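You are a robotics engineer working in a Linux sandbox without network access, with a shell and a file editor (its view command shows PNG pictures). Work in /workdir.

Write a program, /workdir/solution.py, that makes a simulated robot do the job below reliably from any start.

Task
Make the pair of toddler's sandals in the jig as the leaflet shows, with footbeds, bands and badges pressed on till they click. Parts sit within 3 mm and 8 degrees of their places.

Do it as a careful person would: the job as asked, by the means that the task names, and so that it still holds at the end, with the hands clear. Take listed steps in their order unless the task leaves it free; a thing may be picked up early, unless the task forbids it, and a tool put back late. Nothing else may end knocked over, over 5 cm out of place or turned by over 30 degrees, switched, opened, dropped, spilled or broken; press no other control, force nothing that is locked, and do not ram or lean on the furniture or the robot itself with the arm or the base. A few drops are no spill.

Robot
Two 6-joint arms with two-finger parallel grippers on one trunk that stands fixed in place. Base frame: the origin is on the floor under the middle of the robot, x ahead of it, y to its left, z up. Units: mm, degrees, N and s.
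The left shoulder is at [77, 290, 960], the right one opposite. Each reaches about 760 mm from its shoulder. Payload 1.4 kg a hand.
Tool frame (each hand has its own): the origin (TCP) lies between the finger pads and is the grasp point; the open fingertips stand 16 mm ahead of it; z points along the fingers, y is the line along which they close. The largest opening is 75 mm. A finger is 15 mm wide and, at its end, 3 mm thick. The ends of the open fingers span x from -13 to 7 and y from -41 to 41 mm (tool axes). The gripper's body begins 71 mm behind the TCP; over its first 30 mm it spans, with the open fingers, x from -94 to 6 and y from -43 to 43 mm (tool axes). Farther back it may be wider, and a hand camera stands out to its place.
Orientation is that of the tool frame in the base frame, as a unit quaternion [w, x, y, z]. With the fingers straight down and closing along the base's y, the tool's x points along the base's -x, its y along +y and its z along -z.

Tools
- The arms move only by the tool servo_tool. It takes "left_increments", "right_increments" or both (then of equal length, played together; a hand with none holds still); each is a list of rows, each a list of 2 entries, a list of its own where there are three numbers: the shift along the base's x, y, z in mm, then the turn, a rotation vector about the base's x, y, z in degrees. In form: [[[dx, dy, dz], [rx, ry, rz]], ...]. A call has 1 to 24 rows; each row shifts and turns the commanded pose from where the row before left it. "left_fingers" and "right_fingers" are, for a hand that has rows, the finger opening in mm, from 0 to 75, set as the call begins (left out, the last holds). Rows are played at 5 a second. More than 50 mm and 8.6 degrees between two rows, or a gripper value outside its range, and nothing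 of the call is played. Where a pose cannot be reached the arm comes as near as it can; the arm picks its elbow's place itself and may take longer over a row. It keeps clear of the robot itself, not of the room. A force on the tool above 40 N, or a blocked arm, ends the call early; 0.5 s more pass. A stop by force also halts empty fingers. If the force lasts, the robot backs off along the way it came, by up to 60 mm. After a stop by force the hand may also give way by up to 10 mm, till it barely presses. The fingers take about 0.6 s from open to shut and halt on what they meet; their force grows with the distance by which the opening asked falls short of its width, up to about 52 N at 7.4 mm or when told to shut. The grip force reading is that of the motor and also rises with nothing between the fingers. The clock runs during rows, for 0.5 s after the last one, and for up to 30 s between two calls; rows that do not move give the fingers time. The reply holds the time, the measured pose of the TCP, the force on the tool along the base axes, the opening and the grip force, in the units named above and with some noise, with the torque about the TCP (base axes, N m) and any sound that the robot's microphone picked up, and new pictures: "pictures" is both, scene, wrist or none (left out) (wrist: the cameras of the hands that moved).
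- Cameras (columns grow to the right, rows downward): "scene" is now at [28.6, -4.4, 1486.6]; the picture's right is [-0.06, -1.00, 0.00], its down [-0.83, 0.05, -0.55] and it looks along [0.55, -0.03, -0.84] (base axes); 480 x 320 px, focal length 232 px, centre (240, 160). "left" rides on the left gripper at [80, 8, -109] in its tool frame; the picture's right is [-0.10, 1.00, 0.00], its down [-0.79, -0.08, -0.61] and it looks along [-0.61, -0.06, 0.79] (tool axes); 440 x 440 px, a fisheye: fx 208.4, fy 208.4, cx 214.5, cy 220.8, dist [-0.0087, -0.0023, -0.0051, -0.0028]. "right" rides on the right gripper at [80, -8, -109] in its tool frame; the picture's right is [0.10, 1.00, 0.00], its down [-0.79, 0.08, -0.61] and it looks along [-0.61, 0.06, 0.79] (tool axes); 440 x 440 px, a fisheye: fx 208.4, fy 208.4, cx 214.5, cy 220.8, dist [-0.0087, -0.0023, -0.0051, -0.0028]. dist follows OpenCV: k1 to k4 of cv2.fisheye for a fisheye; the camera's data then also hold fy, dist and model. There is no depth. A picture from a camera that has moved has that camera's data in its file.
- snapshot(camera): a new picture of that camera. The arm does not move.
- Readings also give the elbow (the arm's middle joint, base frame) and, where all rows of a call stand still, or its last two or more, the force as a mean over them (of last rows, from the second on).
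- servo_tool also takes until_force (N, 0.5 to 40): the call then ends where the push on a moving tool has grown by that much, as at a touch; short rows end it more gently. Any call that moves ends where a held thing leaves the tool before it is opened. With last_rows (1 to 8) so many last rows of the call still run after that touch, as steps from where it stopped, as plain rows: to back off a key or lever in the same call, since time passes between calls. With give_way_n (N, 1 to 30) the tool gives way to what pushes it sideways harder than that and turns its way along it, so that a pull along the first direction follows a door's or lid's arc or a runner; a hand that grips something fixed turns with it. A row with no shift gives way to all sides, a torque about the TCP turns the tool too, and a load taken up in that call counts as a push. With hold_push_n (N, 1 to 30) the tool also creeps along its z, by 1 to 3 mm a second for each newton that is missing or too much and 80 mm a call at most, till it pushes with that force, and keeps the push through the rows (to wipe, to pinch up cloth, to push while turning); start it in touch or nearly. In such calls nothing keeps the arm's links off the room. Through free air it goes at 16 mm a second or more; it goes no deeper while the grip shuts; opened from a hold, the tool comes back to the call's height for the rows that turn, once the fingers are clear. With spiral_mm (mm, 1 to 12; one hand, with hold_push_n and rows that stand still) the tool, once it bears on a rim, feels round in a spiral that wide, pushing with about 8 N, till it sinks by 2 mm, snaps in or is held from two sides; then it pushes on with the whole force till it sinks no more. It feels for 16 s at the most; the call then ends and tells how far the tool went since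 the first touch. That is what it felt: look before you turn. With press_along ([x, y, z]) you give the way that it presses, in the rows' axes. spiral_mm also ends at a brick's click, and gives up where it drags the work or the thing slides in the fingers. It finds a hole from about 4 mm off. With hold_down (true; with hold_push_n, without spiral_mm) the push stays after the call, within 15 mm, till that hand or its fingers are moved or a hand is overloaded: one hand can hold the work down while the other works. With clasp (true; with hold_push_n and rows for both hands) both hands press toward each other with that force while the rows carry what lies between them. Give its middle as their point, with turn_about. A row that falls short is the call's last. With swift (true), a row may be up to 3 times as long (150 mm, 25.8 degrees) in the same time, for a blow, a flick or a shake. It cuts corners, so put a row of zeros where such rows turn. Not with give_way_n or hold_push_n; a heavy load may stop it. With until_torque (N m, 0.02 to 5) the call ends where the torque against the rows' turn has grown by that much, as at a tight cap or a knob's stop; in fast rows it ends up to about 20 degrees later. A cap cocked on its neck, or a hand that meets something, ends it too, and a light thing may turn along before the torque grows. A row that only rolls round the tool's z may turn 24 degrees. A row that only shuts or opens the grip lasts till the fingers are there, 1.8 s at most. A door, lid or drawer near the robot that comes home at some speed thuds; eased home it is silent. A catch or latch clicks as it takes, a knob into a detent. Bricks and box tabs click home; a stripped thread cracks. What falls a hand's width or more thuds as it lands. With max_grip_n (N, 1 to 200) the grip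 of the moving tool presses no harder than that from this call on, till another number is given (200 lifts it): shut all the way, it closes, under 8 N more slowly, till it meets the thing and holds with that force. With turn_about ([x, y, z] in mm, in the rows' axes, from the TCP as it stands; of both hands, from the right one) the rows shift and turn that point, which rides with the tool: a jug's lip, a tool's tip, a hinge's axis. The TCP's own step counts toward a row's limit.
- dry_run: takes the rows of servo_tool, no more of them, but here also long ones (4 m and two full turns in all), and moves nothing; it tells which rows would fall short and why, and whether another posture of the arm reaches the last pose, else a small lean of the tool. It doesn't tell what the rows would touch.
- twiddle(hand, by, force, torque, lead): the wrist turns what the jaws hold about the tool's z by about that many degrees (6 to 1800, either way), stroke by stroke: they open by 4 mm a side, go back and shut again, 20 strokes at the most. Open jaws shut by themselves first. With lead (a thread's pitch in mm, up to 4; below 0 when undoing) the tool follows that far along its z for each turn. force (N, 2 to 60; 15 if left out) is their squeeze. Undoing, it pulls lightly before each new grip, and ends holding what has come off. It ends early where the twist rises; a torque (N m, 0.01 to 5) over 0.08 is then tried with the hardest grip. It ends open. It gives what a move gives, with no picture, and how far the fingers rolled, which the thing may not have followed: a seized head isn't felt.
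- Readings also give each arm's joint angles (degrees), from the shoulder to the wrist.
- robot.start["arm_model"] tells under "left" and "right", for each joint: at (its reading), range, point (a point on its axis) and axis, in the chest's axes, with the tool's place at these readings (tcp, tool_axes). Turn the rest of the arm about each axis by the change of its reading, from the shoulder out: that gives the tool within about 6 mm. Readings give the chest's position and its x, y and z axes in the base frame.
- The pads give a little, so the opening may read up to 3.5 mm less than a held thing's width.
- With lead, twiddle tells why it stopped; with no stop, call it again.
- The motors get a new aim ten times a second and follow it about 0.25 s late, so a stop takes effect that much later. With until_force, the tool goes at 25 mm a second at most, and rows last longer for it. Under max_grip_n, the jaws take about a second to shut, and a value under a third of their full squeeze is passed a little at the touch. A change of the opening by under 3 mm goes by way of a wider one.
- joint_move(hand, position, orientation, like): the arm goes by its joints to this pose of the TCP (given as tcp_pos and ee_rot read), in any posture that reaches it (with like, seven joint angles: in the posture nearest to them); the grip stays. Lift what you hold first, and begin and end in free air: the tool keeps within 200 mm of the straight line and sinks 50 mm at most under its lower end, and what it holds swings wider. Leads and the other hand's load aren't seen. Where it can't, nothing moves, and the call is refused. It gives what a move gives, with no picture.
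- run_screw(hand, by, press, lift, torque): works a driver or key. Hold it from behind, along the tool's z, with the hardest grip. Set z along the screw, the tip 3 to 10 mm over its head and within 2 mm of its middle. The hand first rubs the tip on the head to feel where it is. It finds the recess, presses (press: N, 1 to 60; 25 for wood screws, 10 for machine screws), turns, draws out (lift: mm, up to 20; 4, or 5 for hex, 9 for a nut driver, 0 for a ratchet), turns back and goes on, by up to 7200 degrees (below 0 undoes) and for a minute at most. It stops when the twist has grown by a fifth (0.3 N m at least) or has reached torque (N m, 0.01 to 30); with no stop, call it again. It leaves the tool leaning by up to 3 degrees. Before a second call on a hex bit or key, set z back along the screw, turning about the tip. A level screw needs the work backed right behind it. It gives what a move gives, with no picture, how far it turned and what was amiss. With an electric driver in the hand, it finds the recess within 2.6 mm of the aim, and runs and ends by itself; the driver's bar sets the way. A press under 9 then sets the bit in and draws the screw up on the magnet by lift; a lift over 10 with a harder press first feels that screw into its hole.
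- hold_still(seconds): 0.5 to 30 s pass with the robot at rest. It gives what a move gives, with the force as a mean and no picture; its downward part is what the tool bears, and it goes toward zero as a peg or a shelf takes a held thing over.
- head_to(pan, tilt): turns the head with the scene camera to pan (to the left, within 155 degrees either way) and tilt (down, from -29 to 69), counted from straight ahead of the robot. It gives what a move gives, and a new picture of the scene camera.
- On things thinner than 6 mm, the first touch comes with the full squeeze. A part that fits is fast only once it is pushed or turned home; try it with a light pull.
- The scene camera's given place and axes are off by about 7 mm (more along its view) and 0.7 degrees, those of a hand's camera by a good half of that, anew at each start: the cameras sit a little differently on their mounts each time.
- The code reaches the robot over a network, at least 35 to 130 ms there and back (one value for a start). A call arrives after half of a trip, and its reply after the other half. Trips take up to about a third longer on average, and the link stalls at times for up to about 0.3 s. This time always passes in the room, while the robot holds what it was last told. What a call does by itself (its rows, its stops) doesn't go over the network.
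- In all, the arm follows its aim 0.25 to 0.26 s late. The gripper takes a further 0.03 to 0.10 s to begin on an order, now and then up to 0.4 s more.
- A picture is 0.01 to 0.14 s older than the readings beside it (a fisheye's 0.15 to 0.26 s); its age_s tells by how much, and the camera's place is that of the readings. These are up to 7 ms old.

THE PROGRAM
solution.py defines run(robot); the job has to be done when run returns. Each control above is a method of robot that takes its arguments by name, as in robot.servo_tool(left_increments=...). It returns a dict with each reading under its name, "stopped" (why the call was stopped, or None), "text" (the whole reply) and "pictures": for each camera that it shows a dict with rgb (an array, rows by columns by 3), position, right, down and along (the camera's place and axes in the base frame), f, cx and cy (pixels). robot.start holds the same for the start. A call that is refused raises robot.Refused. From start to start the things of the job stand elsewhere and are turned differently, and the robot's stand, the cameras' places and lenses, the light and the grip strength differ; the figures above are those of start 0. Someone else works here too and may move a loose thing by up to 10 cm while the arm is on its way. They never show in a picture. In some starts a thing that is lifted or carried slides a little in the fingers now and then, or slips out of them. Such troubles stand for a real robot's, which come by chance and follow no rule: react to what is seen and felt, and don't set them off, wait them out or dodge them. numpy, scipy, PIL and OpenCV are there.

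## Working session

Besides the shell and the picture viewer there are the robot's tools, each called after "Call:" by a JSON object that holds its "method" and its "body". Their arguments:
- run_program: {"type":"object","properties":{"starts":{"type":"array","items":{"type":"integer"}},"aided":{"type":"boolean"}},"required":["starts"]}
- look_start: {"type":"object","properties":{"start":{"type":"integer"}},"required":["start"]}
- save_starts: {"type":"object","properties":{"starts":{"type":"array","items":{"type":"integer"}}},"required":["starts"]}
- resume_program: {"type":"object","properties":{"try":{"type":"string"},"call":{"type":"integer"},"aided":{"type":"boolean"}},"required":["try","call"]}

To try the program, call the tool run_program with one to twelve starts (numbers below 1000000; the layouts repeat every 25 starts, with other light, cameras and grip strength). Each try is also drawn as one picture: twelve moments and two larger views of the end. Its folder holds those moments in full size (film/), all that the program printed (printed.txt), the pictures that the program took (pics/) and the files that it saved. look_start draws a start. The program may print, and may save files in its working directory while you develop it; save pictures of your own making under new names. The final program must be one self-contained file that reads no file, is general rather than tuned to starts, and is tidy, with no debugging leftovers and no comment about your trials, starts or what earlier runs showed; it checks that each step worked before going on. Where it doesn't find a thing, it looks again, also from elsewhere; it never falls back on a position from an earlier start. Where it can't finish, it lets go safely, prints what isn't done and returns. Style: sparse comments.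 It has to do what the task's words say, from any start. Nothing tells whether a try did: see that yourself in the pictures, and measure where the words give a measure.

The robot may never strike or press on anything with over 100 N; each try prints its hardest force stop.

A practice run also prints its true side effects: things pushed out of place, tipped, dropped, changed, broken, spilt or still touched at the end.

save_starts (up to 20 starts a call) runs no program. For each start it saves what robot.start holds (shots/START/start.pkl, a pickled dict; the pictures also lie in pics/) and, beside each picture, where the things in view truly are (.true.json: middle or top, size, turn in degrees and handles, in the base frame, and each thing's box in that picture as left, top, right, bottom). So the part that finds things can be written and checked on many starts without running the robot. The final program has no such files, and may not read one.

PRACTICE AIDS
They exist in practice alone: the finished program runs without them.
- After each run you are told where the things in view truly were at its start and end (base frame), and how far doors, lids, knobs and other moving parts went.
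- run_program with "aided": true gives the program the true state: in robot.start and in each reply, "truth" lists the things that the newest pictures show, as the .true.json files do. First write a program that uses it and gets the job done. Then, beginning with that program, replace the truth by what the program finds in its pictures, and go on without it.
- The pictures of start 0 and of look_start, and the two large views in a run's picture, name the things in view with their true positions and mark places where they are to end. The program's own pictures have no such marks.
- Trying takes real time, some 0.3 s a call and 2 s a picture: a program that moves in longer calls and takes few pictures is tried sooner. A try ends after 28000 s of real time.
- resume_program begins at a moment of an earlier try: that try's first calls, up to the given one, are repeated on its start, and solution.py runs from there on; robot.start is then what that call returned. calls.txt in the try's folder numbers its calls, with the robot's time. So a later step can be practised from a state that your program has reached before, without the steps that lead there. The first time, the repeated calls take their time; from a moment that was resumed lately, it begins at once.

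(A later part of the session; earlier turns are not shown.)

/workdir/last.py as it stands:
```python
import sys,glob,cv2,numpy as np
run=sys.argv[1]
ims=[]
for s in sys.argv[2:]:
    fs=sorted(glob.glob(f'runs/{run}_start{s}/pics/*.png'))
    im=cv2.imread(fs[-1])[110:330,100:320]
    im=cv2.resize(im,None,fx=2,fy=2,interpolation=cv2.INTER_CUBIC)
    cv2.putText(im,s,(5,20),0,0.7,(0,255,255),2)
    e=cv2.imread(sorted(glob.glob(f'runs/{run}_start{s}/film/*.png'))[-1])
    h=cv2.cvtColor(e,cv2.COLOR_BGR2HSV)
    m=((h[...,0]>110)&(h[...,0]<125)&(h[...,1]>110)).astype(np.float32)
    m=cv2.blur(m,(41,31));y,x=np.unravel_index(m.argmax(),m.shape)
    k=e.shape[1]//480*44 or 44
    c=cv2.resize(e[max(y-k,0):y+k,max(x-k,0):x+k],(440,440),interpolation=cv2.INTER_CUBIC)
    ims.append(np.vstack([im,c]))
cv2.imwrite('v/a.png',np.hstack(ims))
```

Call:
{"method": "run_program", "body": {"starts": [421,423,400,401,402,403,404,405,406,407,408,409]}}

```text
start 421: the program ran to its end; ended at 935 s after 512 calls; force stops 0; side effects: none; picture: runs/047_start421/film.png
truly, at the start (base frame, mm): left sandal sole middle [521.0, 233.0, 752.0], turned -92.0 degrees; heel cushion middle [585.0, 383.0, 748.0], turned -151.0 degrees; squeaker middle [590.0, 430.0, 748.0], turned 5.0 degrees; light module middle [358.0, 312.0, 748.0], turned 113.0 degrees; right sandal sole middle [514.0, -124.0, 752.0], turned 67.0 degrees; heel cushion middle [554.0, -436.0, 748.0], turned 78.0 degrees; squeaker middle [298.0, -87.0, 748.0], turned -119.0 degrees; light module middle [309.0, -241.0, 748.0], turned 54.0 degrees; left sandal footbed middle [474.0, 394.0, 747.0], turned -163.0 degrees; orange low sandal band middle [332.0, 143.0, 763.0], turned 66.0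 degrees; teal high sandal band middle [313.0, 478.0, 769.0], turned 160.0 degrees; yellow star badge middle [315.0, 19.0, 759.0], turned -90.0 degrees; right sandal footbed middle [507.0, -280.0, 747.0], turned -88.0 degrees; teal low sandal band middle [346.0, -318.0, 763.0], turned 27.0 degrees; purple flower badge middle [315.0, 80.0, 759.0], turned -90.0 degrees
truly, at the end (base frame, mm): left sandal sole middle [492.0, 111.0, 764.0], turned -90.0 degrees; right sandal sole middle [492.0, -13.0, 764.0], turned -90.0 degrees; left sandal footbed middle [492.0, 111.0, 777.0], turned -90.0 degrees; orange low sandal band middle [527.0, 111.0, 796.0], turned 90.0 degrees; teal high sandal band middle [483.0, 111.0, 802.0], turned 90.0 degrees; yellow star badge middle [483.0, 110.0, 832.0], turned -91.0 degrees; right sandal footbed middle [492.0, -13.0, 777.0], turned -90.0 degrees; teal low sandal band middle [526.0, -12.0, 796.0], turned 90.0 degrees; orange high sandal band middle [482.0, -13.0, 802.0], turned -90.0 degrees; purple flower badge middle [482.0, -13.0, 832.0], turned -90.0 degrees; sealer handle middle [330.0, -500.0, 751.0], turned -90.0 degrees; timer module middle [327.0, -600.0, 757.0], turned -90.0 degrees; clamp strip middle [490.0, -525.0, 753.0], turned 0.0 degrees; clamp strip middle [490.0, -477.0, 753.0], turned 0.0 degrees; glass cloth cover middle [490.0, -595.0, 749.0], turned 0.0 degrees; spare sealer arm middle [300.0, -862.0, 776.0], turned -90.0 degrees
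the left squeaker needs another grasp
the left footbed has been moved
the left footbed slipped out
Both sandals are made.

start 423: the program ran to its end; ended at 860 s after 500 calls; force stops 0; side effects: none; picture: runs/047_start423/film.png
truly, at the start (base frame, mm): left sandal sole middle [490.0, 135.0, 752.0], turned -95.0 degrees; heel cushion middle [565.0, 418.0, 748.0], turned -164.0 degrees; squeaker middle [358.0, 262.0, 748.0], turned 48.0 degrees; light module middle [436.0, 302.0, 748.0], turned 69.0 degrees; right sandal sole middle [506.0, -249.0, 752.0], turned -85.0 degrees; heel cushion middle [308.0, -319.0, 748.0], turned -45.0 degrees; squeaker middle [478.0, -433.0, 748.0], turned 151.0 degrees; light module middle [552.0, -476.0, 748.0], turned 124.0 degrees; left sandal footbed middle [573.0, 289.0, 747.0], turned 98.0 degrees; orange low sandal band middle [333.0, 121.0, 763.0], turned -30.0 degrees; teal high sandal band middle [291.0, 283.0, 769.0], turned 66.0 degrees; yellow star badge middle [315.0, -81.0, 759.0], turned -90.0 degrees; right sandal footbed middle [510.0, -363.0, 747.0], turned -88.0 degrees; teal low sandal band middle [333.0, -246.0, 763.0], turned -74.0 degrees; orange high sandal band middle [369.0, -405.0, 769.0], turned -138.0 degrees; purple flower badge middle [315.0, -20.0, 759.0], turned -90.0 degrees
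truly, at the end (base frame, mm): left sandal sole middle [492.0, 12.0, 764.0], turned -90.0 degrees; right sandal sole middle [492.0, -112.0, 764.0], turned -90.0 degrees; left sandal footbed middle [492.0, 12.0, 777.0], turned -89.0 degrees; orange low sandal band middle [526.0, 13.0, 796.0], turned 90.0 degrees; teal high sandal band middle [482.0, 12.0, 802.0], turned 91.0 degrees; yellow star badge middle [482.0, 11.0, 832.0], turned -89.0 degrees; right sandal footbed middle [492.0, -112.0, 777.0], turned -91.0 degrees; teal low sandal band middle [526.0, -112.0, 796.0], turned -91.0 degrees; orange high sandal band middle [482.0, -112.0, 802.0], turned -90.0 degrees; purple flower badge middle [482.0, -112.0, 832.0], turned -91.0 degrees; sealer handle middle [330.0, -600.0, 751.0], turned -90.0 degrees; timer module middle [327.0, -700.0, 757.0], turned -90.0 degrees; clamp strip middle [490.0, -577.0, 753.0], turned 0.0 degrees; clamp strip middle [490.0, -625.0, 753.0], turned 0.0 degrees; glass cloth cover middle [490.0, -695.0, 749.0], turned 0.0 degrees
Both sandals are made.

start 400: the program ran to its end; ended at 1010 s after 541 calls; force stops 0; side effects: none; picture: runs/047_start400/film.png
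truly, at the start (base frame, mm): left sandal sole middle [569.0, 181.0, 752.0], turned 168.0 degrees; heel cushion middle [512.0, 305.0, 748.0], turned 174.0 degrees; squeaker middle [522.0, 436.0, 748.0], turned 86.0 degrees; light module middle [494.0, 354.0, 748.0], turned 108.0 degrees; right sandal sole middle [646.0, -227.0, 752.0], turned -88.0 degrees; heel cushion middle [618.0, -489.0, 748.0], turned 21.0 degrees; squeaker middle [480.0, -554.0, 748.0], turned -153.0 degrees; light module middle [494.0, -264.0, 748.0], turned -105.0 degrees; left sandal footbed middle [772.0, 322.0, 747.0], turned 175.0 degrees; orange low sandal band middle [415.0, 266.0, 763.0], turned -148.0 degrees; teal high sandal band middle [404.0, 137.0, 769.0], turned 52.0 degrees; yellow star badge middle [415.0, -81.0, 759.0], turned -90.0 degrees; right sandal footbed middle [639.0, -360.0, 747.0], turned -117.0 degrees; teal low sandal band middle [476.0, -439.0, 763.0], turned 18.0 degrees; orange high sandal band middle [405.0, -235.0, 769.0], turned 75.0 degrees; purple flower badge middle [415.0, -20.0, 759.0], turned -90.0 degrees
truly, at the end (base frame, mm): left sandal sole middle [592.0, 11.0, 764.0], turned -90.0 degrees; right sandal sole middle [591.0, -113.0, 764.0], turned -90.0 degrees; left sandal footbed middle [592.0, 11.0, 777.0], turned -90.0 degrees; orange low sandal band middle [627.0, 11.0, 796.0], turned -89.0 degrees; teal high sandal band middle [583.0, 11.0, 802.0], turned 90.0 degrees; yellow star badge middle [583.0, 10.0, 832.0], turned -89.0 degrees; right sandal footbed middle [591.0, -113.0, 777.0], turned -90.0 degrees; teal low sandal band middle [626.0, -113.0, 796.0], turned 90.0 degrees; orange high sandal band middle [582.0, -113.0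, 802.0], turned 90.0 degrees; purple flower badge middle [582.0, -113.0, 832.0], turned -89.0 degrees; sealer handle middle [430.0, -600.0, 751.0], turned -90.0 degrees; timer module middle [427.0, -700.0, 757.0], turned -90.0 degrees
Both sandals are made.

start 401: the program ran to its end; ended at 883 s after 485 calls; force stops 0; side effects: none; picture: runs/047_start401/film.png
truly, at the start (base frame, mm): left sandal sole middle [513.0, 429.0, 752.0], turned 102.0 degrees; heel cushion middle [443.0, 563.0, 748.0], turned 20.0 degrees; light module middle [679.0, 683.0, 748.0], turned 120.0 degrees; right sandal sole middle [504.0, 45.0, 752.0], turned -90.0 degrees; heel cushion middle [389.0, -223.0, 748.0], turned 87.0 degrees; squeaker middle [588.0, 118.0, 748.0], turned -4.0 degrees; light module middle [361.0, 35.0, 748.0], turned -86.0 degrees; left sandal footbed middle [600.0, 555.0, 747.0], turned -86.0 degrees; orange low sandal band middle [315.0, 561.0, 763.0], turned 150.0 degrees; teal high sandal band middle [293.0, 390.0, 769.0], turned -54.0 degrees; yellow star badge middle [315.0, 219.0, 759.0], turned -90.0 degrees; right sandal footbed middle [408.0, -87.0, 747.0], turned -102.0 degrees; teal low sandal band middle [325.0, 116.0, 763.0], turned -51.0 degrees; orange high sandal band middle [650.0, -54.0, 769.0], turned -56.0 degrees; purple flower badge middle [315.0, 280.0, 759.0], turned -90.0 degrees; sealer handle middle [330.0, -300.0, 751.0], turned -90.0 degrees
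truly, at the end (base frame, mm): left sandal sole middle [492.0, 311.0, 764.0], turned -90.0 degrees; right sandal sole middle [492.0, 188.0, 764.0], turned -90.0 degrees; left sandal footbed middle [492.0, 311.0, 777.0], turned -90.0 degrees; orange low sandal band middle [527.0, 311.0, 796.0], turned 90.0 degrees; teal high sandal band middle [483.0, 311.0, 802.0], turned -90.0 degrees; yellow star badge middle [483.0, 310.0, 832.0], turned -89.0 degrees; right sandal footbed middle [492.0, 188.0, 777.0], turned -90.0 degrees; teal low sandal band middle [527.0, 188.0, 796.0], turned -91.0 degrees; orange high sandal band middle [483.0, 189.0, 802.0], turned 90.0 degrees; purple flower badge middle [483.0, 189.0, 832.0], turned -90.0 degrees; spare sealer arm middle [300.0, -662.0, 776.0], turned -90.0 degrees; timer module middle [327.0, -400.0, 757.0], turned -90.0 degrees; insulating bar middle [390.0, -660.0, 765.0], turned -90.0 degrees; sealer handle middle [330.0, -300.0, 751.0], turned -90.0 degrees; glass cloth cover middle [490.0, -395.0, 749.0], turned 0.0 degrees; clamp strip middle [490.0, -325.0, 753.0], turned 0.0 degrees
the left light module needs another grasp
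Both sandals are made.

start 402: the program ran to its end; ended at 856 s after 452 calls; force stops 0; side effects: none; picture: runs/047_start402/film.png
truly, at the start (base frame, mm): left sandal sole middle [468.0, 232.0, 752.0], turned -85.0 degrees; heel cushion middle [548.0, 502.0, 748.0], turned -72.0 degrees; squeaker middle [260.0, 288.0, 748.0], turned -100.0 degrees; light module middle [433.0, 500.0, 748.0], turned -66.0 degrees; right sandal sole middle [502.0, -167.0, 752.0], turned 64.0 degrees; heel cushion middle [248.0, -322.0, 748.0], turned 178.0 degrees; squeaker middle [265.0, -123.0, 748.0], turned 127.0 degrees; light module middle [288.0, -74.0, 748.0], turned -94.0 degrees; left sandal footbed middle [443.0, 390.0, 747.0], turned -106.0 degrees; orange low sandal band middle [315.0, 497.0, 763.0], turned -176.0 degrees; teal high sandal band middle [244.0, 342.0, 769.0], turned -11.0 degrees; yellow star badge middle [265.0, 19.0, 759.0], turned -90.0 degrees; right sandal footbed middle [527.0, -328.0, 747.0], turned 113.0 degrees; teal low sandal band middle [282.0, 205.0, 763.0], turned 15.0 degrees; orange high sandal band middle [267.0, -387.0, 769.0], turned -153.0 degrees; purple flower badge middle [265.0, 80.0, 759.0], turned -90.0 degrees
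truly, at the end (base frame, mm): left sandal sole middle [442.0, 112.0, 764.0], turned -89.0 degrees; right sandal sole middle [441.0, -12.0, 764.0], turned -90.0 degrees; left sandal footbed middle [442.0, 112.0, 777.0], turned -89.0 degrees; orange low sandal band middle [476.0, 112.0, 796.0], turned 91.0 degrees; teal high sandal band middle [432.0, 112.0, 802.0], turned -90.0 degrees; yellow star badge middle [432.0, 110.0, 832.0], turned -90.0 degrees; right sandal footbed middle [441.0, -12.0, 777.0], turned -90.0 degrees; teal low sandal band middle [476.0, -12.0, 796.0], turned 90.0 degrees; orange high sandal band middle [432.0, -12.0, 802.0], turned -90.0 degrees; purple flower badge middle [432.0, -12.0, 832.0], turned -88.0 degrees; sealer handle middle [280.0, -500.0, 751.0], turned -90.0 degrees; timer module middle [277.0, -600.0, 757.0], turned -90.0 degrees; clamp strip middle [440.0, -477.0, 753.0], turned 0.0 degrees; clamp strip middle [440.0, -525.0, 753.0], turned 0.0 degrees; glass cloth cover middle [440.0, -595.0, 749.0], turned 0.0 degrees
the fingers missed the left star badge
Both sandals are made.

start 403: the program ran to its end; ended at 843 s after 458 calls; force stops 0; side effects: none; picture: runs/047_start403/film.png
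truly, at the start (base frame, mm): left sandal sole middle [493.0, 107.0, 752.0], turned 91.0 degrees; heel cushion middle [654.0, 280.0, 748.0], turned 176.0 degrees; squeaker middle [509.0, 358.0, 748.0], turned -180.0 degrees; light module middle [373.0, 282.0, 748.0], turned -67.0 degrees; right sandal sole middle [500.0, -294.0, 752.0], turned -83.0 degrees; heel cushion middle [283.0, -420.0, 748.0], turned 2.0 degrees; squeaker middle [356.0, -370.0, 748.0], turned -104.0 degrees; light module middle [350.0, -444.0, 748.0], turned -102.0 degrees; left sandal footbed middle [509.0, 225.0, 747.0], turned -96.0 degrees; orange low sandal band middle [295.0, 234.0, 763.0], turned -46.0 degrees; teal high sandal band middle [295.0, 368.0, 769.0], turned -20.0 degrees; yellow star badge middle [265.0, -131.0, 759.0], turned -90.0 degrees; right sandal footbed middle [522.0, -439.0, 747.0], turned -117.0 degrees; teal low sandal band middle [327.0, -285.0, 763.0], turned 139.0 degrees; orange high sandal band middle [238.0, -225.0, 769.0], turned -72.0 degrees; purple flower badge middle [265.0, -70.0, 759.0], turned -90.0 degrees
truly, at the end (base frame, mm): left sandal sole middle [442.0, -38.0, 764.0], turned -90.0 degrees; right sandal sole middle [442.0, -162.0, 764.0], turned -90.0 degrees; left sandal footbed middle [442.0, -38.0, 777.0], turned -90.0 degrees; orange low sandal band middle [477.0, -38.0, 796.0], turned -91.0 degrees; teal high sandal band middle [433.0, -38.0, 802.0], turned -90.0 degrees; right sandal footbed middle [442.0, -162.0, 777.0], turned -90.0 degrees; teal low sandal band middle [477.0, -162.0, 796.0], turned 90.0 degrees; orange high sandal band middle [433.0, -162.0, 802.0], turned -89.0 degrees; purple flower badge middle [433.0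, -162.0, 832.0], turned -89.0 degrees; sealer handle middle [280.0, -650.0, 751.0], turned -90.0 degrees; clamp strip middle [440.0, -627.0, 753.0], turned 0.0 degrees; timer module middle [277.0, -750.0, 757.0], turned -90.0 degrees; clamp strip middle [440.0, -675.0, 753.0], turned 0.0 degrees; glass cloth cover middle [440.0, -745.0, 749.0], turned 0.0 degrees
the left light module has been moved
Both sandals are made.

start 404: the program ran to its end; ended at 758 s after 420 calls; force stops 0; side effects: none; picture: runs/047_start404/film.png
truly, at the start (base frame, mm): left sandal sole middle [496.0, 248.0, 752.0], turned -89.0 degrees; heel cushion middle [488.0, 502.0, 748.0], turned 16.0 degrees; squeaker middle [438.0, 518.0, 748.0], turned -66.0 degrees; light module middle [604.0, 354.0, 748.0], turned 117.0 degrees; right sandal sole middle [421.0, -128.0, 752.0], turned -95.0 degrees; heel cushion middle [585.0, -405.0, 748.0], turned -98.0 degrees; squeaker middle [624.0, -341.0, 748.0], turned -93.0 degrees; light module middle [339.0, -208.0, 748.0], turned 179.0 degrees; left sandal footbed middle [484.0, 373.0, 747.0], turned -92.0 degrees; orange low sandal band middle [338.0, 287.0, 763.0], turned 158.0 degrees; teal high sandal band middle [305.0, 419.0, 769.0], turned -136.0 degrees; yellow star badge middle [315.0, 19.0, 759.0], turned -90.0 degrees; right sandal footbed middle [508.0, -241.0, 747.0], turned -93.0 degrees; teal low sandal band middle [329.0, -349.0, 763.0], turned 6.0 degrees; orange high sandal band middle [509.0, -409.0, 769.0], turned -47.0 degrees; purple flower badge middle [315.0, 80.0, 759.0], turned -90.0 degrees
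truly, at the end (base frame, mm): left sandal sole middle [492.0, 111.0, 764.0], turned -90.0 degrees; right sandal sole middle [492.0, -11.0, 764.0], turned -90.0 degrees; left sandal footbed middle [492.0, 111.0, 777.0], turned -90.0 degrees; orange low sandal band middle [527.0, 111.0, 796.0], turned 90.0 degrees; teal high sandal band middle [483.0, 111.0, 802.0], turned -90.0 degrees; yellow star badge middle [483.0, 110.0, 832.0], turned -89.0 degrees; right sandal footbed middle [492.0, -11.0, 777.0], turned -90.0 degrees; teal low sandal band middle [526.0, -11.0, 796.0], turned 90.0 degrees; orange high sandal band middle [482.0, -11.0, 802.0], turned -90.0 degrees; purple flower badge middle [482.0, -11.0, 832.0], turned -89.0 degrees; sealer handle middle [330.0, -500.0, 751.0], turned -90.0 degrees; timer module middle [327.0, -600.0, 757.0], turned -90.0 degrees; clamp strip middle [490.0, -525.0, 753.0], turned 0.0 degrees; clamp strip middle [490.0, -477.0, 753.0], turned 0.0 degrees; glass cloth cover middle [490.0, -595.0, 749.0], turned 0.0 degrees; spare sealer arm middle [300.0, -862.0, 776.0], turned -90.0 degrees
Both sandals are made.

start 405: the program ran to its end; ended at 893 s after 460 calls; force stops 0; side effects: none; picture: runs/047_start405/film.png
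truly, at the start (base frame, mm): left sandal sole middle [735.0, 394.0, 752.0], turned 88.0 degrees; heel cushion middle [486.0, 383.0, 748.0], turned -8.0 degrees; squeaker middle [391.0, 233.0, 748.0], turned -13.0 degrees; light module middle [374.0, 401.0, 748.0], turned 103.0 degrees; right sandal sole middle [534.0, -195.0, 752.0], turned -87.0 degrees; heel cushion middle [364.0, -323.0, 748.0], turned 77.0 degrees; squeaker middle [368.0, -427.0, 748.0], turned -30.0 degrees; light module middle [336.0, -227.0, 748.0], turned -26.0 degrees; left sandal footbed middle [574.0, 271.0, 747.0], turned 96.0 degrees; orange low sandal band middle [376.0, 155.0, 763.0], turned 137.0 degrees; teal high sandal band middle [494.0, 160.0, 769.0], turned 115.0 degrees; yellow star badge middle [365.0, -31.0, 759.0], turned -90.0 degrees; right sandal footbed middle [600.0, -325.0, 747.0], turned -88.0 degrees; teal low sandal band middle [423.0, -445.0, 763.0], turned 110.0 degrees; orange high sandal band middle [573.0, -439.0, 769.0], turned -139.0 degrees; purple flower badge middle [365.0, 30.0, 759.0], turned -90.0 degrees
truly, at the end (base frame, mm): left sandal sole middle [542.0, 61.0, 764.0], turned -90.0 degrees; right sandal sole middle [541.0, -62.0, 764.0], turned -90.0 degrees; left sandal footbed middle [542.0, 61.0, 777.0], turned -90.0 degrees; orange low sandal band middle [576.0, 62.0, 796.0], turned 90.0 degrees; teal high sandal band middle [532.0, 61.0, 802.0], turned 90.0 degrees; yellow star badge middle [532.0, 60.0, 832.0], turned -92.0 degrees; right sandal footbed middle [541.0, -62.0, 777.0], turned -90.0 degrees; teal low sandal band middle [575.0, -62.0, 796.0], turned 90.0 degrees; orange high sandal band middle [531.0, -62.0, 802.0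], turned -89.0 degrees; sealer handle middle [380.0, -550.0, 751.0], turned -90.0 degrees; timer module middle [377.0, -650.0, 757.0], turned -90.0 degrees; clamp strip middle [540.0, -527.0, 753.0], turned 0.0 degrees; clamp strip middle [540.0, -575.0, 753.0], turned 0.0 degrees; glass cloth cover middle [540.0, -645.0, 749.0], turned 0.0 degrees
the left sole has been moved
Both sandals are made.

start 406: the program ran to its end; ended at 826 s after 468 calls; force stops 0; side effects: none; picture: runs/047_start406/film.png
truly, at the start (base frame, mm): left sandal sole middle [559.0, 166.0, 752.0], turned -81.0 degrees; heel cushion middle [476.0, 296.0, 748.0], turned 12.0 degrees; squeaker middle [420.0, 361.0, 748.0], turned 44.0 degrees; light module middle [342.0, 392.0, 748.0], turned 52.0 degrees; right sandal sole middle [534.0, -437.0, 752.0], turned 78.0 degrees; squeaker middle [493.0, -520.0, 748.0], turned 170.0 degrees; light module middle [380.0, -322.0, 748.0], turned 100.0 degrees; left sandal footbed middle [640.0, 301.0, 747.0], turned -77.0 degrees; orange low sandal band middle [345.0, 126.0, 763.0], turned 147.0 degrees; teal high sandal band middle [367.0, 205.0, 769.0], turned 53.0 degrees; yellow star badge middle [315.0, -81.0, 759.0], turned -90.0 degrees; right sandal footbed middle [495.0, -267.0, 747.0], turned -147.0 degrees; teal low sandal band middle [297.0, -407.0, 763.0], turned 100.0 degrees; orange high sandal band middle [307.0, -296.0, 769.0], turned 39.0 degrees; purple flower badge middle [315.0, -20.0, 759.0], turned -90.0 degrees
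truly, at the end (base frame, mm): left sandal sole middle [492.0, 12.0, 764.0], turned -90.0 degrees; right sandal sole middle [492.0, -112.0, 764.0], turned -90.0 degrees; left sandal footbed middle [492.0, 12.0, 777.0], turned -90.0 degrees; orange low sandal band middle [526.0, 12.0, 796.0], turned 89.0 degrees; teal high sandal band middle [482.0, 12.0, 802.0], turned 89.0 degrees; yellow star badge middle [482.0, 11.0, 832.0], turned -90.0 degrees; right sandal footbed middle [492.0, -112.0, 777.0], turned -90.0 degrees; teal low sandal band middle [526.0, -112.0, 796.0], turned 91.0 degrees; orange high sandal band middle [482.0, -112.0, 802.0], turned 91.0 degrees; purple flower badge middle [482.0, -112.0, 832.0], turned -89.0 degrees; sealer handle middle [330.0, -600.0, 751.0], turned -90.0 degrees; timer module middle [327.0, -700.0, 757.0], turned -90.0 degrees; clamp strip middle [490.0, -577.0, 753.0], turned 0.0 degrees; clamp strip middle [490.0, -625.0, 753.0], turned 0.0 degrees; glass cloth cover middle [490.0, -695.0, 749.0], turned 0.0 degrees
the right sole sits badly in the fingers
Both sandals are made.

start 407: the program ran to its end; ended at 1010 s after 524 calls; force stops 0; side effects: none; picture: runs/047_start407/film.png
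truly, at the start (base frame, mm): left sandal sole middle [206.0, 135.0, 752.0], turned 8.0 degrees; heel cushion middle [255.0, 284.0, 748.0], turned -93.0 degrees; squeaker middle [416.0, 252.0, 748.0], turned -61.0 degrees; light module middle [344.0, 71.0, 748.0], turned -38.0 degrees; right sandal sole middle [345.0, -291.0, 752.0], turned 97.0 degrees; heel cushion middle [489.0, -499.0, 748.0], turned -88.0 degrees; squeaker middle [584.0, -437.0, 748.0], turned -9.0 degrees; light module middle [533.0, -353.0, 748.0], turned -83.0 degrees; left sandal footbed middle [388.0, 155.0, 747.0], turned 98.0 degrees; orange low sandal band middle [537.0, -57.0, 763.0], turned 83.0 degrees; teal high sandal band middle [240.0, 355.0, 769.0], turned 124.0 degrees; yellow star badge middle [215.0, -131.0, 759.0], turned -90.0 degrees; right sandal footbed middle [342.0, -428.0, 747.0], turned -84.0 degrees; teal low sandal band middle [223.0, -542.0, 763.0], turned 139.0 degrees; orange high sandal band middle [203.0, -267.0, 769.0], turned -59.0 degrees; purple flower badge middle [215.0, -70.0, 759.0], turned -90.0 degrees
truly, at the end (base frame, mm): left sandal sole middle [391.0, -38.0, 764.0], turned -90.0 degrees; right sandal sole middle [391.0, -162.0, 764.0], turned -90.0 degrees; left sandal footbed middle [391.0, -38.0, 777.0], turned -90.0 degrees; orange low sandal band middle [426.0, -37.0, 796.0], turned 90.0 degrees; teal high sandal band middle [382.0, -38.0, 802.0], turned 90.0 degrees; yellow star badge middle [382.0, -39.0, 832.0], turned -89.0 degrees; right sandal footbed middle [391.0, -162.0, 777.0], turned -90.0 degrees; teal low sandal band middle [425.0, -162.0, 796.0], turned -90.0 degrees; orange high sandal band middle [381.0, -162.0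, 802.0], turned -90.0 degrees; purple flower badge middle [381.0, -162.0, 832.0], turned -90.0 degrees; sealer handle middle [230.0, -650.0, 751.0], turned -90.0 degrees; clamp strip middle [390.0, -627.0, 753.0], turned 0.0 degrees; clamp strip middle [390.0, -675.0, 753.0], turned 0.0 degrees; timer module middle [227.0, -750.0, 757.0], turned -90.0 degrees; glass cloth cover middle [390.0, -745.0, 749.0], turned 0.0 degrees
the right arm did not get to its goal: stopped in row 11 (right hand): the held thing left the tool; the commanded pose is now the measured one
the left sole slipped out
the left heel cushion is not where it was
the right footbed slipped out
the left star badge needs another grasp
Both sandals are made.

start 408: the program ran to its end; ended at 925 s after 494 calls; force stops 0; side effects: none; picture: runs/047_start408/film.png
truly, at the start (base frame, mm): left sandal sole middle [532.0, 149.0, 752.0], turned -93.0 degrees; heel cushion middle [679.0, 67.0, 748.0], turned 138.0 degrees; squeaker middle [431.0, 276.0, 748.0], turned 59.0 degrees; light module middle [352.0, 311.0, 748.0], turned -22.0 degrees; right sandal sole middle [512.0, -229.0, 752.0], turned -89.0 degrees; heel cushion middle [387.0, -217.0, 748.0], turned 144.0 degrees; squeaker middle [341.0, -447.0, 748.0], turned -29.0 degrees; light module middle [508.0, -419.0, 748.0], turned 44.0 degrees; left sandal footbed middle [616.0, 279.0, 747.0], turned -115.0 degrees; orange low sandal band middle [392.0, 132.0, 763.0], turned -172.0 degrees; teal high sandal band middle [653.0, 409.0, 769.0], turned 66.0 degrees; yellow star badge middle [365.0, -81.0, 759.0], turned -90.0 degrees; right sandal footbed middle [569.0, -334.0, 747.0], turned 85.0 degrees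; teal low sandal band middle [664.0, -512.0, 763.0], turned -178.0 degrees; orange high sandal band middle [409.0, -375.0, 769.0], turned -132.0 degrees; purple flower badge middle [365.0, -20.0, 759.0], turned -90.0 degrees
truly, at the end (base frame, mm): left sandal sole middle [542.0, 11.0, 764.0], turned -90.0 degrees; right sandal sole middle [541.0, -112.0, 764.0], turned -90.0 degrees; left sandal footbed middle [542.0, 11.0, 777.0], turned -89.0 degrees; orange low sandal band middle [577.0, 12.0, 796.0], turned -90.0 degrees; teal high sandal band middle [533.0, 11.0, 802.0], turned -90.0 degrees; right sandal footbed middle [541.0, -112.0, 777.0], turned -90.0 degrees; teal low sandal band middle [575.0, -112.0, 796.0], turned 90.0 degrees; orange high sandal band middle [531.0, -112.0, 802.0], turned -90.0 degrees; purple flower badge middle [531.0, -112.0, 832.0], turned -89.0 degrees; sealer handle middle [380.0, -600.0, 751.0], turned -90.0 degrees; timer module middle [377.0, -700.0, 757.0], turned -90.0 degrees; clamp strip middle [540.0, -577.0, 753.0], turned 0.0 degrees; clamp strip middle [540.0, -625.0, 753.0], turned 0.0 degrees
the left sole is not where it was
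the right footbed slipped out
Both sandals are made.

start 409: the program ran to its end; ended at 873 s after 465 calls; force stops 0; side effects: none; picture: runs/047_start409/film.png
truly, at the start (base frame, mm): left sandal sole middle [415.0, 137.0, 752.0], turned -94.0 degrees; heel cushion middle [246.0, 144.0, 748.0], turned 59.0 degrees; squeaker middle [297.0, -3.0, 748.0], turned 83.0 degrees; light module middle [285.0, 200.0, 748.0], turned 70.0 degrees; right sandal sole middle [415.0, -311.0, 752.0], turned 96.0 degrees; heel cushion middle [518.0, -520.0, 748.0], turned 138.0 degrees; squeaker middle [299.0, -248.0, 748.0], turned -153.0 degrees; light module middle [264.0, -197.0, 748.0], turned 156.0 degrees; left sandal footbed middle [620.0, 258.0, 747.0], turned -178.0 degrees; orange low sandal band middle [338.0, 324.0, 763.0], turned 104.0 degrees; teal high sandal band middle [419.0, 326.0, 769.0], turned 57.0 degrees; yellow star badge middle [265.0, -131.0, 759.0], turned -90.0 degrees; right sandal footbed middle [548.0, -438.0, 747.0], turned -93.0 degrees; teal low sandal band middle [241.0, -308.0, 763.0], turned 91.0 degrees; orange high sandal band middle [275.0, -432.0, 769.0], turned 138.0 degrees; purple flower badge middle [265.0, -70.0, 759.0], turned -90.0 degrees
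truly, at the end (base frame, mm): left sandal sole middle [441.0, -38.0, 764.0], turned -89.0 degrees; right sandal sole middle [441.0, -162.0, 764.0], turned -90.0 degrees; left sandal footbed middle [441.0, -38.0, 777.0], turned -89.0 degrees; orange low sandal band middle [476.0, -37.0, 796.0], turned 91.0 degrees; teal high sandal band middle [432.0, -38.0, 802.0], turned 91.0 degrees; yellow star badge middle [432.0, -39.0, 832.0], turned -90.0 degrees; right sandal footbed middle [441.0, -162.0, 777.0], turned -90.0 degrees; teal low sandal band middle [476.0, -162.0, 796.0], turned -90.0 degrees; orange high sandal band middle [432.0, -162.0, 802.0], turned 90.0 degrees; purple flower badge middle [432.0, -162.0, 832.0], turned -89.0 degrees; sealer handle middle [280.0, -650.0, 751.0], turned -90.0 degrees; clamp strip middle [440.0, -627.0, 753.0], turned 0.0 degrees; timer module middle [277.0, -750.0, 757.0], turned -90.0 degrees; clamp strip middle [440.0, -675.0, 753.0], turned 0.0 degrees; glass cloth cover middle [440.0, -745.0, 749.0], turned 0.0 degrees
the right arm did not get to its goal: stopped in row 12 (right hand): the held thing left the tool; the commanded pose is now the measured one
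the right light module slipped out
Both sandals are made.
```

```bash
cd /workdir; python3 last.py 047 403 405 408; cp v/a.png v/b.png; cat hid.py; python3 hid.py 047 421 423 400 401 402 403 404 405 406 407 408 409; ls -la v | tail -5
```

```text
import sys,glob,cv2,numpy as np,pickle
run=sys.argv[1]; ims=[]
for s in sys.argv[2:]:
    fs=sorted(glob.glob(f'runs/{run}_start{s}/pics/*t.png'))
    hits=[]
    for k,f in enumerate(fs):
        im=cv2.imread(f); h=cv2.cvtColor(im,cv2.COLOR_BGR2HSV)[130:235,170:260].astype(int)
        H,S,V=h[...,0],h[...,1],h[...,2]
        red=((H<5)|(H>174))&(S>130); white=(S<60)&(V>130)
        if red.sum()>250 and white.sum()>1200: hits.append(k)
    ends=[k for k in hits if not any(k<j<=k+3 for j in hits)]
    print(s,[fs[k][-13:] for k in ends])
    for k in (ends+ends)[:2] if len(ends)<2 else ends[-2:]:
        im=cv2.resize(cv2.imread(fs[k])[110:290,125:305],None,fx=1.75,fy=1.75,interpolation=cv2.INTER_CUBIC);cv2.putText(im,s,(5,20),0,0.7,(0,255,255),2);ims.append(im)
while len(ims)%6:ims.append(ims[0]*0)
cv2.imwrite('v/a.png',np.vstack([np.hstack(ims[i:i+6]) for i in range(0,len(ims),6)]))
421 ['/228_left.png', '302_right.png']
423 ['/264_left.png', '340_right.png']
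400 ['/225_left.png', '299_right.png']
401 ['/255_left.png', '/342_left.png']
402 ['/209_left.png', '289_right.png']
403 ['/243_left.png', '309_right.png']
404 ['/201_left.png', '274_right.png']
405 ['/246_left.png', '316_right.png']
406 ['/235_left.png', '315_right.png']
407 ['/252_left.png', '/280_left.png', '347_right.png']
408 ['/229_left.png', '297_right.png']
409 ['/213_left.png', '302_right.png']
-rw-r--r--  1 agent agent  659807 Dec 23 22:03 px_022_42.pkl
-rw-r--r--  1 agent agent  630332 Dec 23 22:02 px_022_45.pkl
-rw-r--r--  1 agent agent  348484 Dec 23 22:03 px_022_46.pkl
-rw-r--r--  1 agent agent  775223 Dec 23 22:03 px_022_47.pkl
-rw-r--r--  1 agent agent  723080 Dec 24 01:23 q.npy
```

View /workdir/v/b.png

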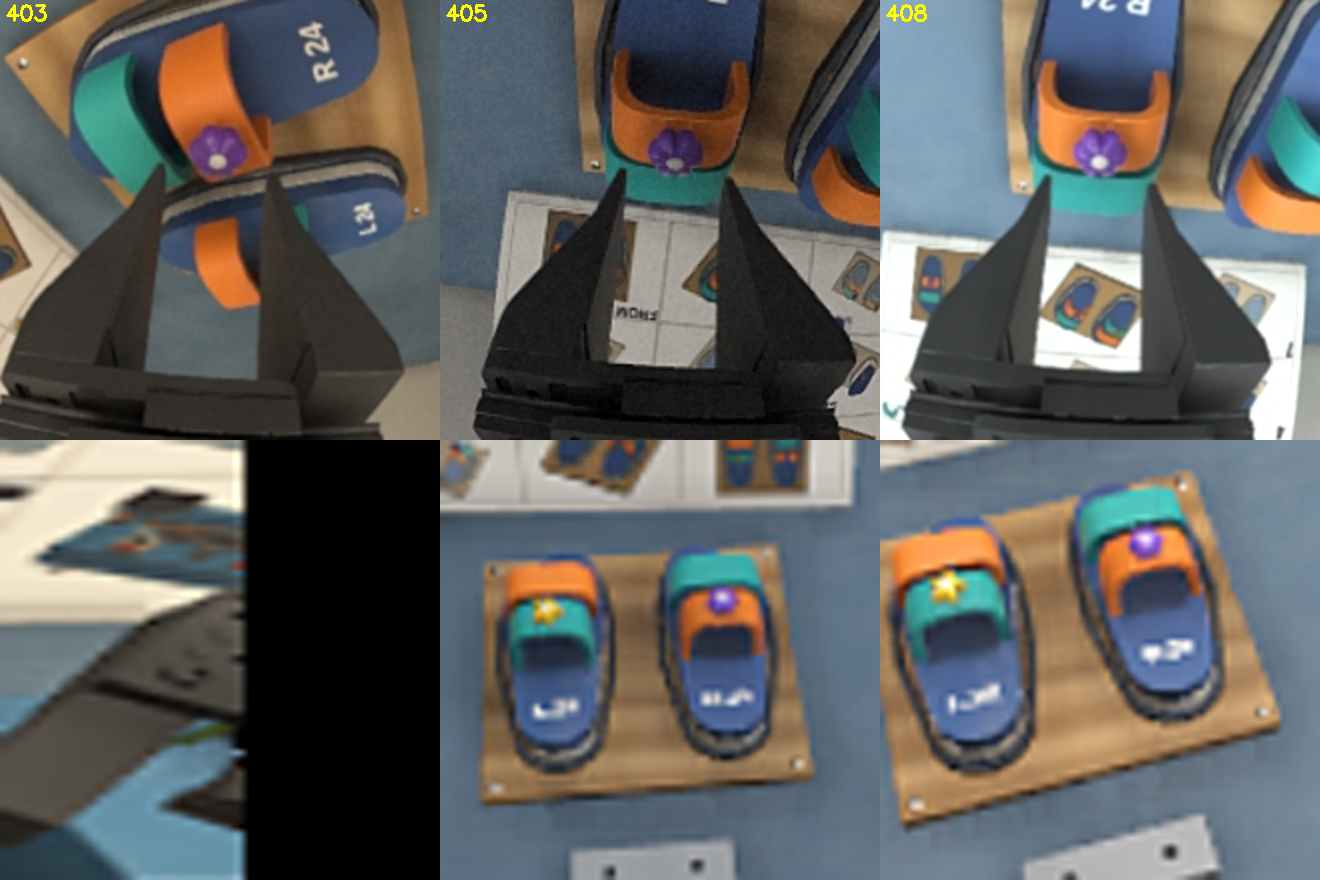

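View /workdir/runs/047_start403/film.png

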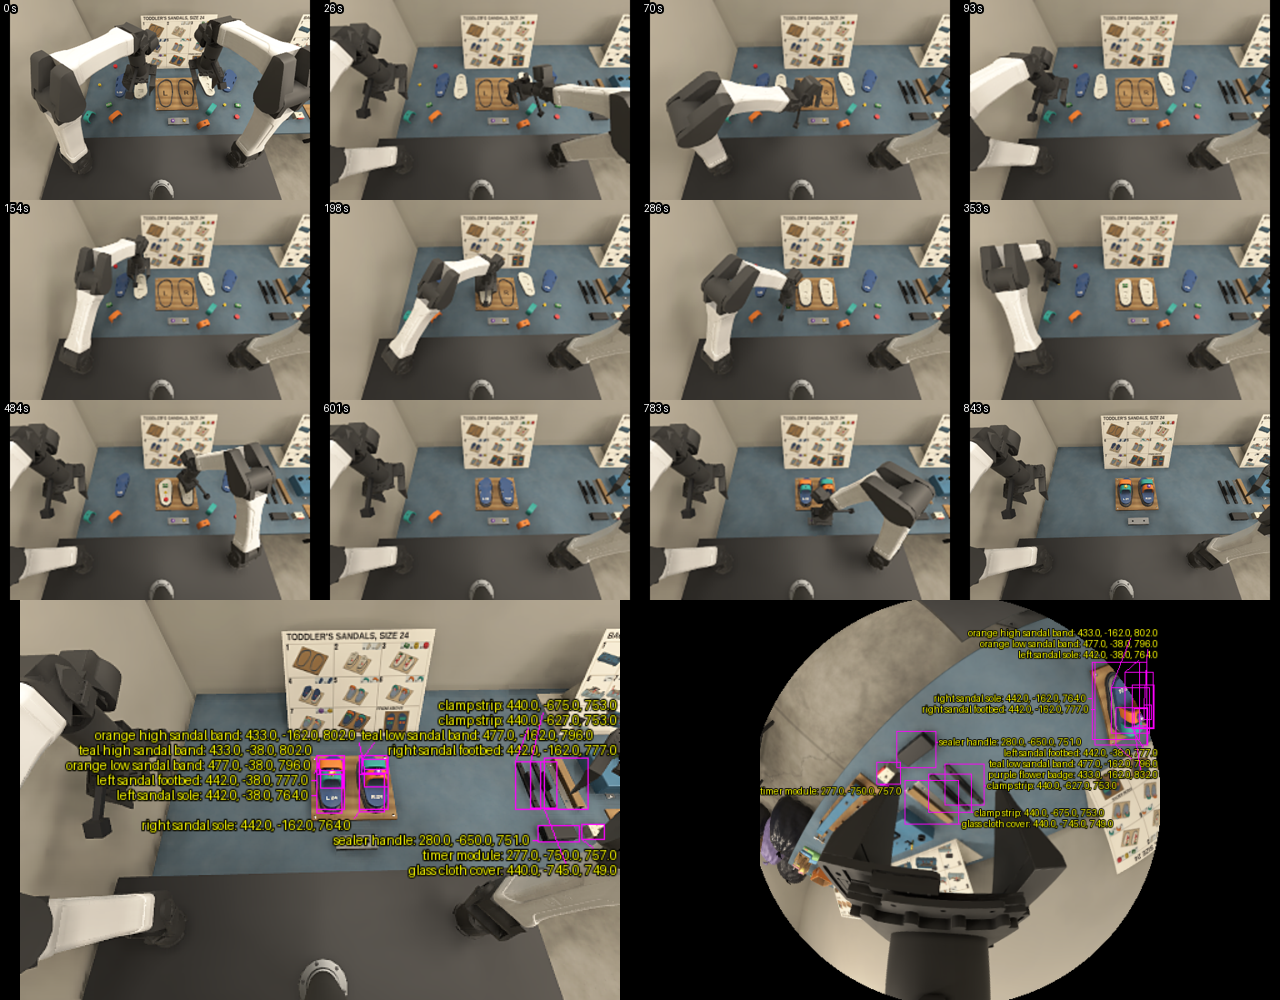

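View /workdir/v/a.png

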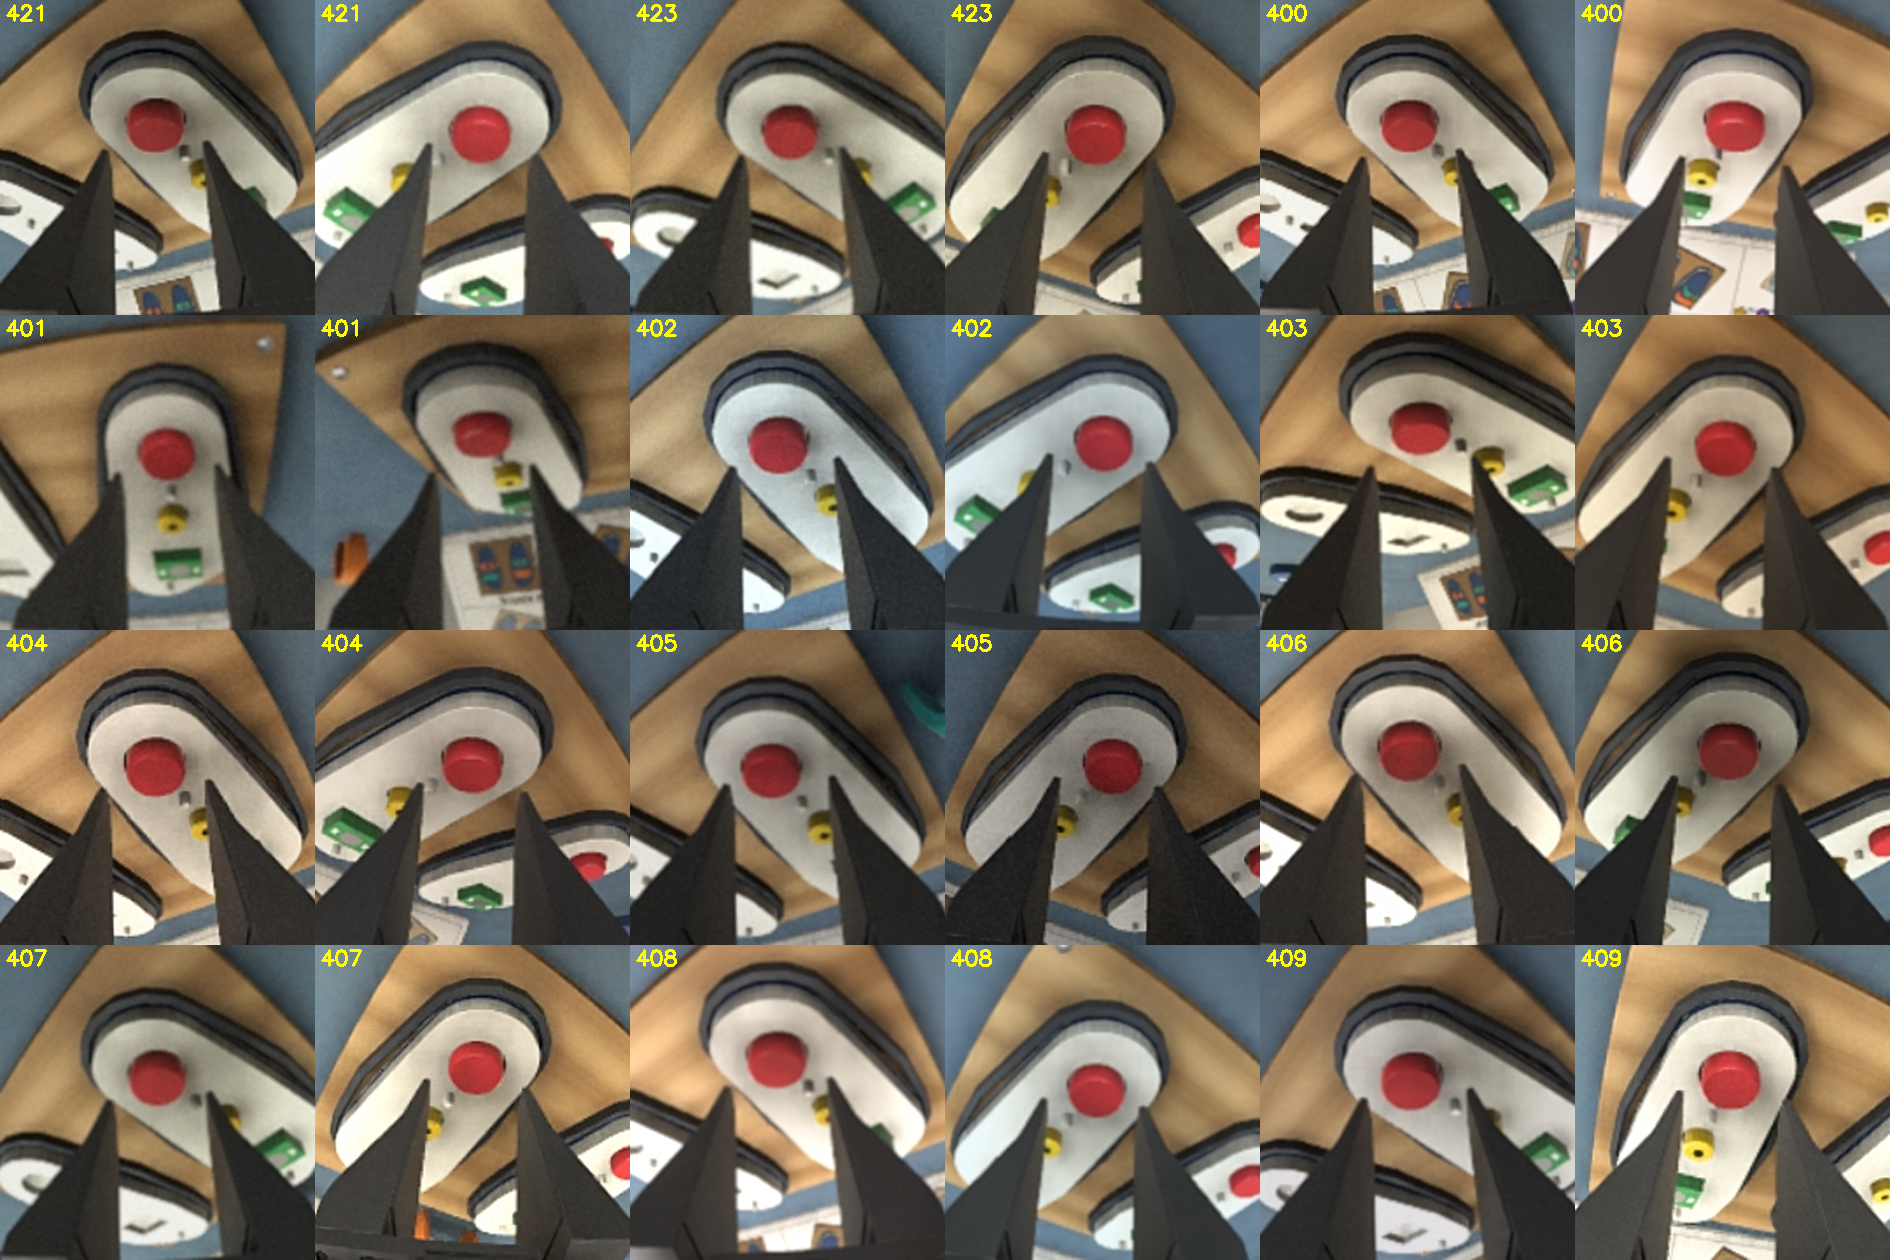

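```bash
cd /workdir; ls runs/047_start403/film | tail -4; python3 -c "
import cv2,glob
f=sorted(glob.glob('runs/047_start403/film/*'));print(f)
im=cv2.imread(f[11]);print(im.shape)
h,w=im.shape[:2]
cv2.imwrite('v/b.png',cv2.resize(im[int(h*.33):int(h*.68),int(w*.44):int(w*.7)],None,fx=5,fy=5,interpolation=cv2.INTER_CUBIC))"
```

```text
08_484s.png
09_601s.png
10_783s.png
11_843s.png
['runs/047_start403/film/00_0s.png', 'runs/047_start403/film/01_26s.png', 'runs/047_start403/film/02_70s.png', 'runs/047_start403/film/03_93s.png', 'runs/047_start403/film/04_154s.png', 'runs/047_start403/film/05_198s.png', 'runs/047_start403/film/06_286s.png', 'runs/047_start403/film/07_353s.png', 'runs/047_start403/film/08_484s.png', 'runs/047_start403/film/09_601s.png', 'runs/047_start403/film/10_783s.png', 'runs/047_start403/film/11_843s.png']
(400, 640, 3)
```

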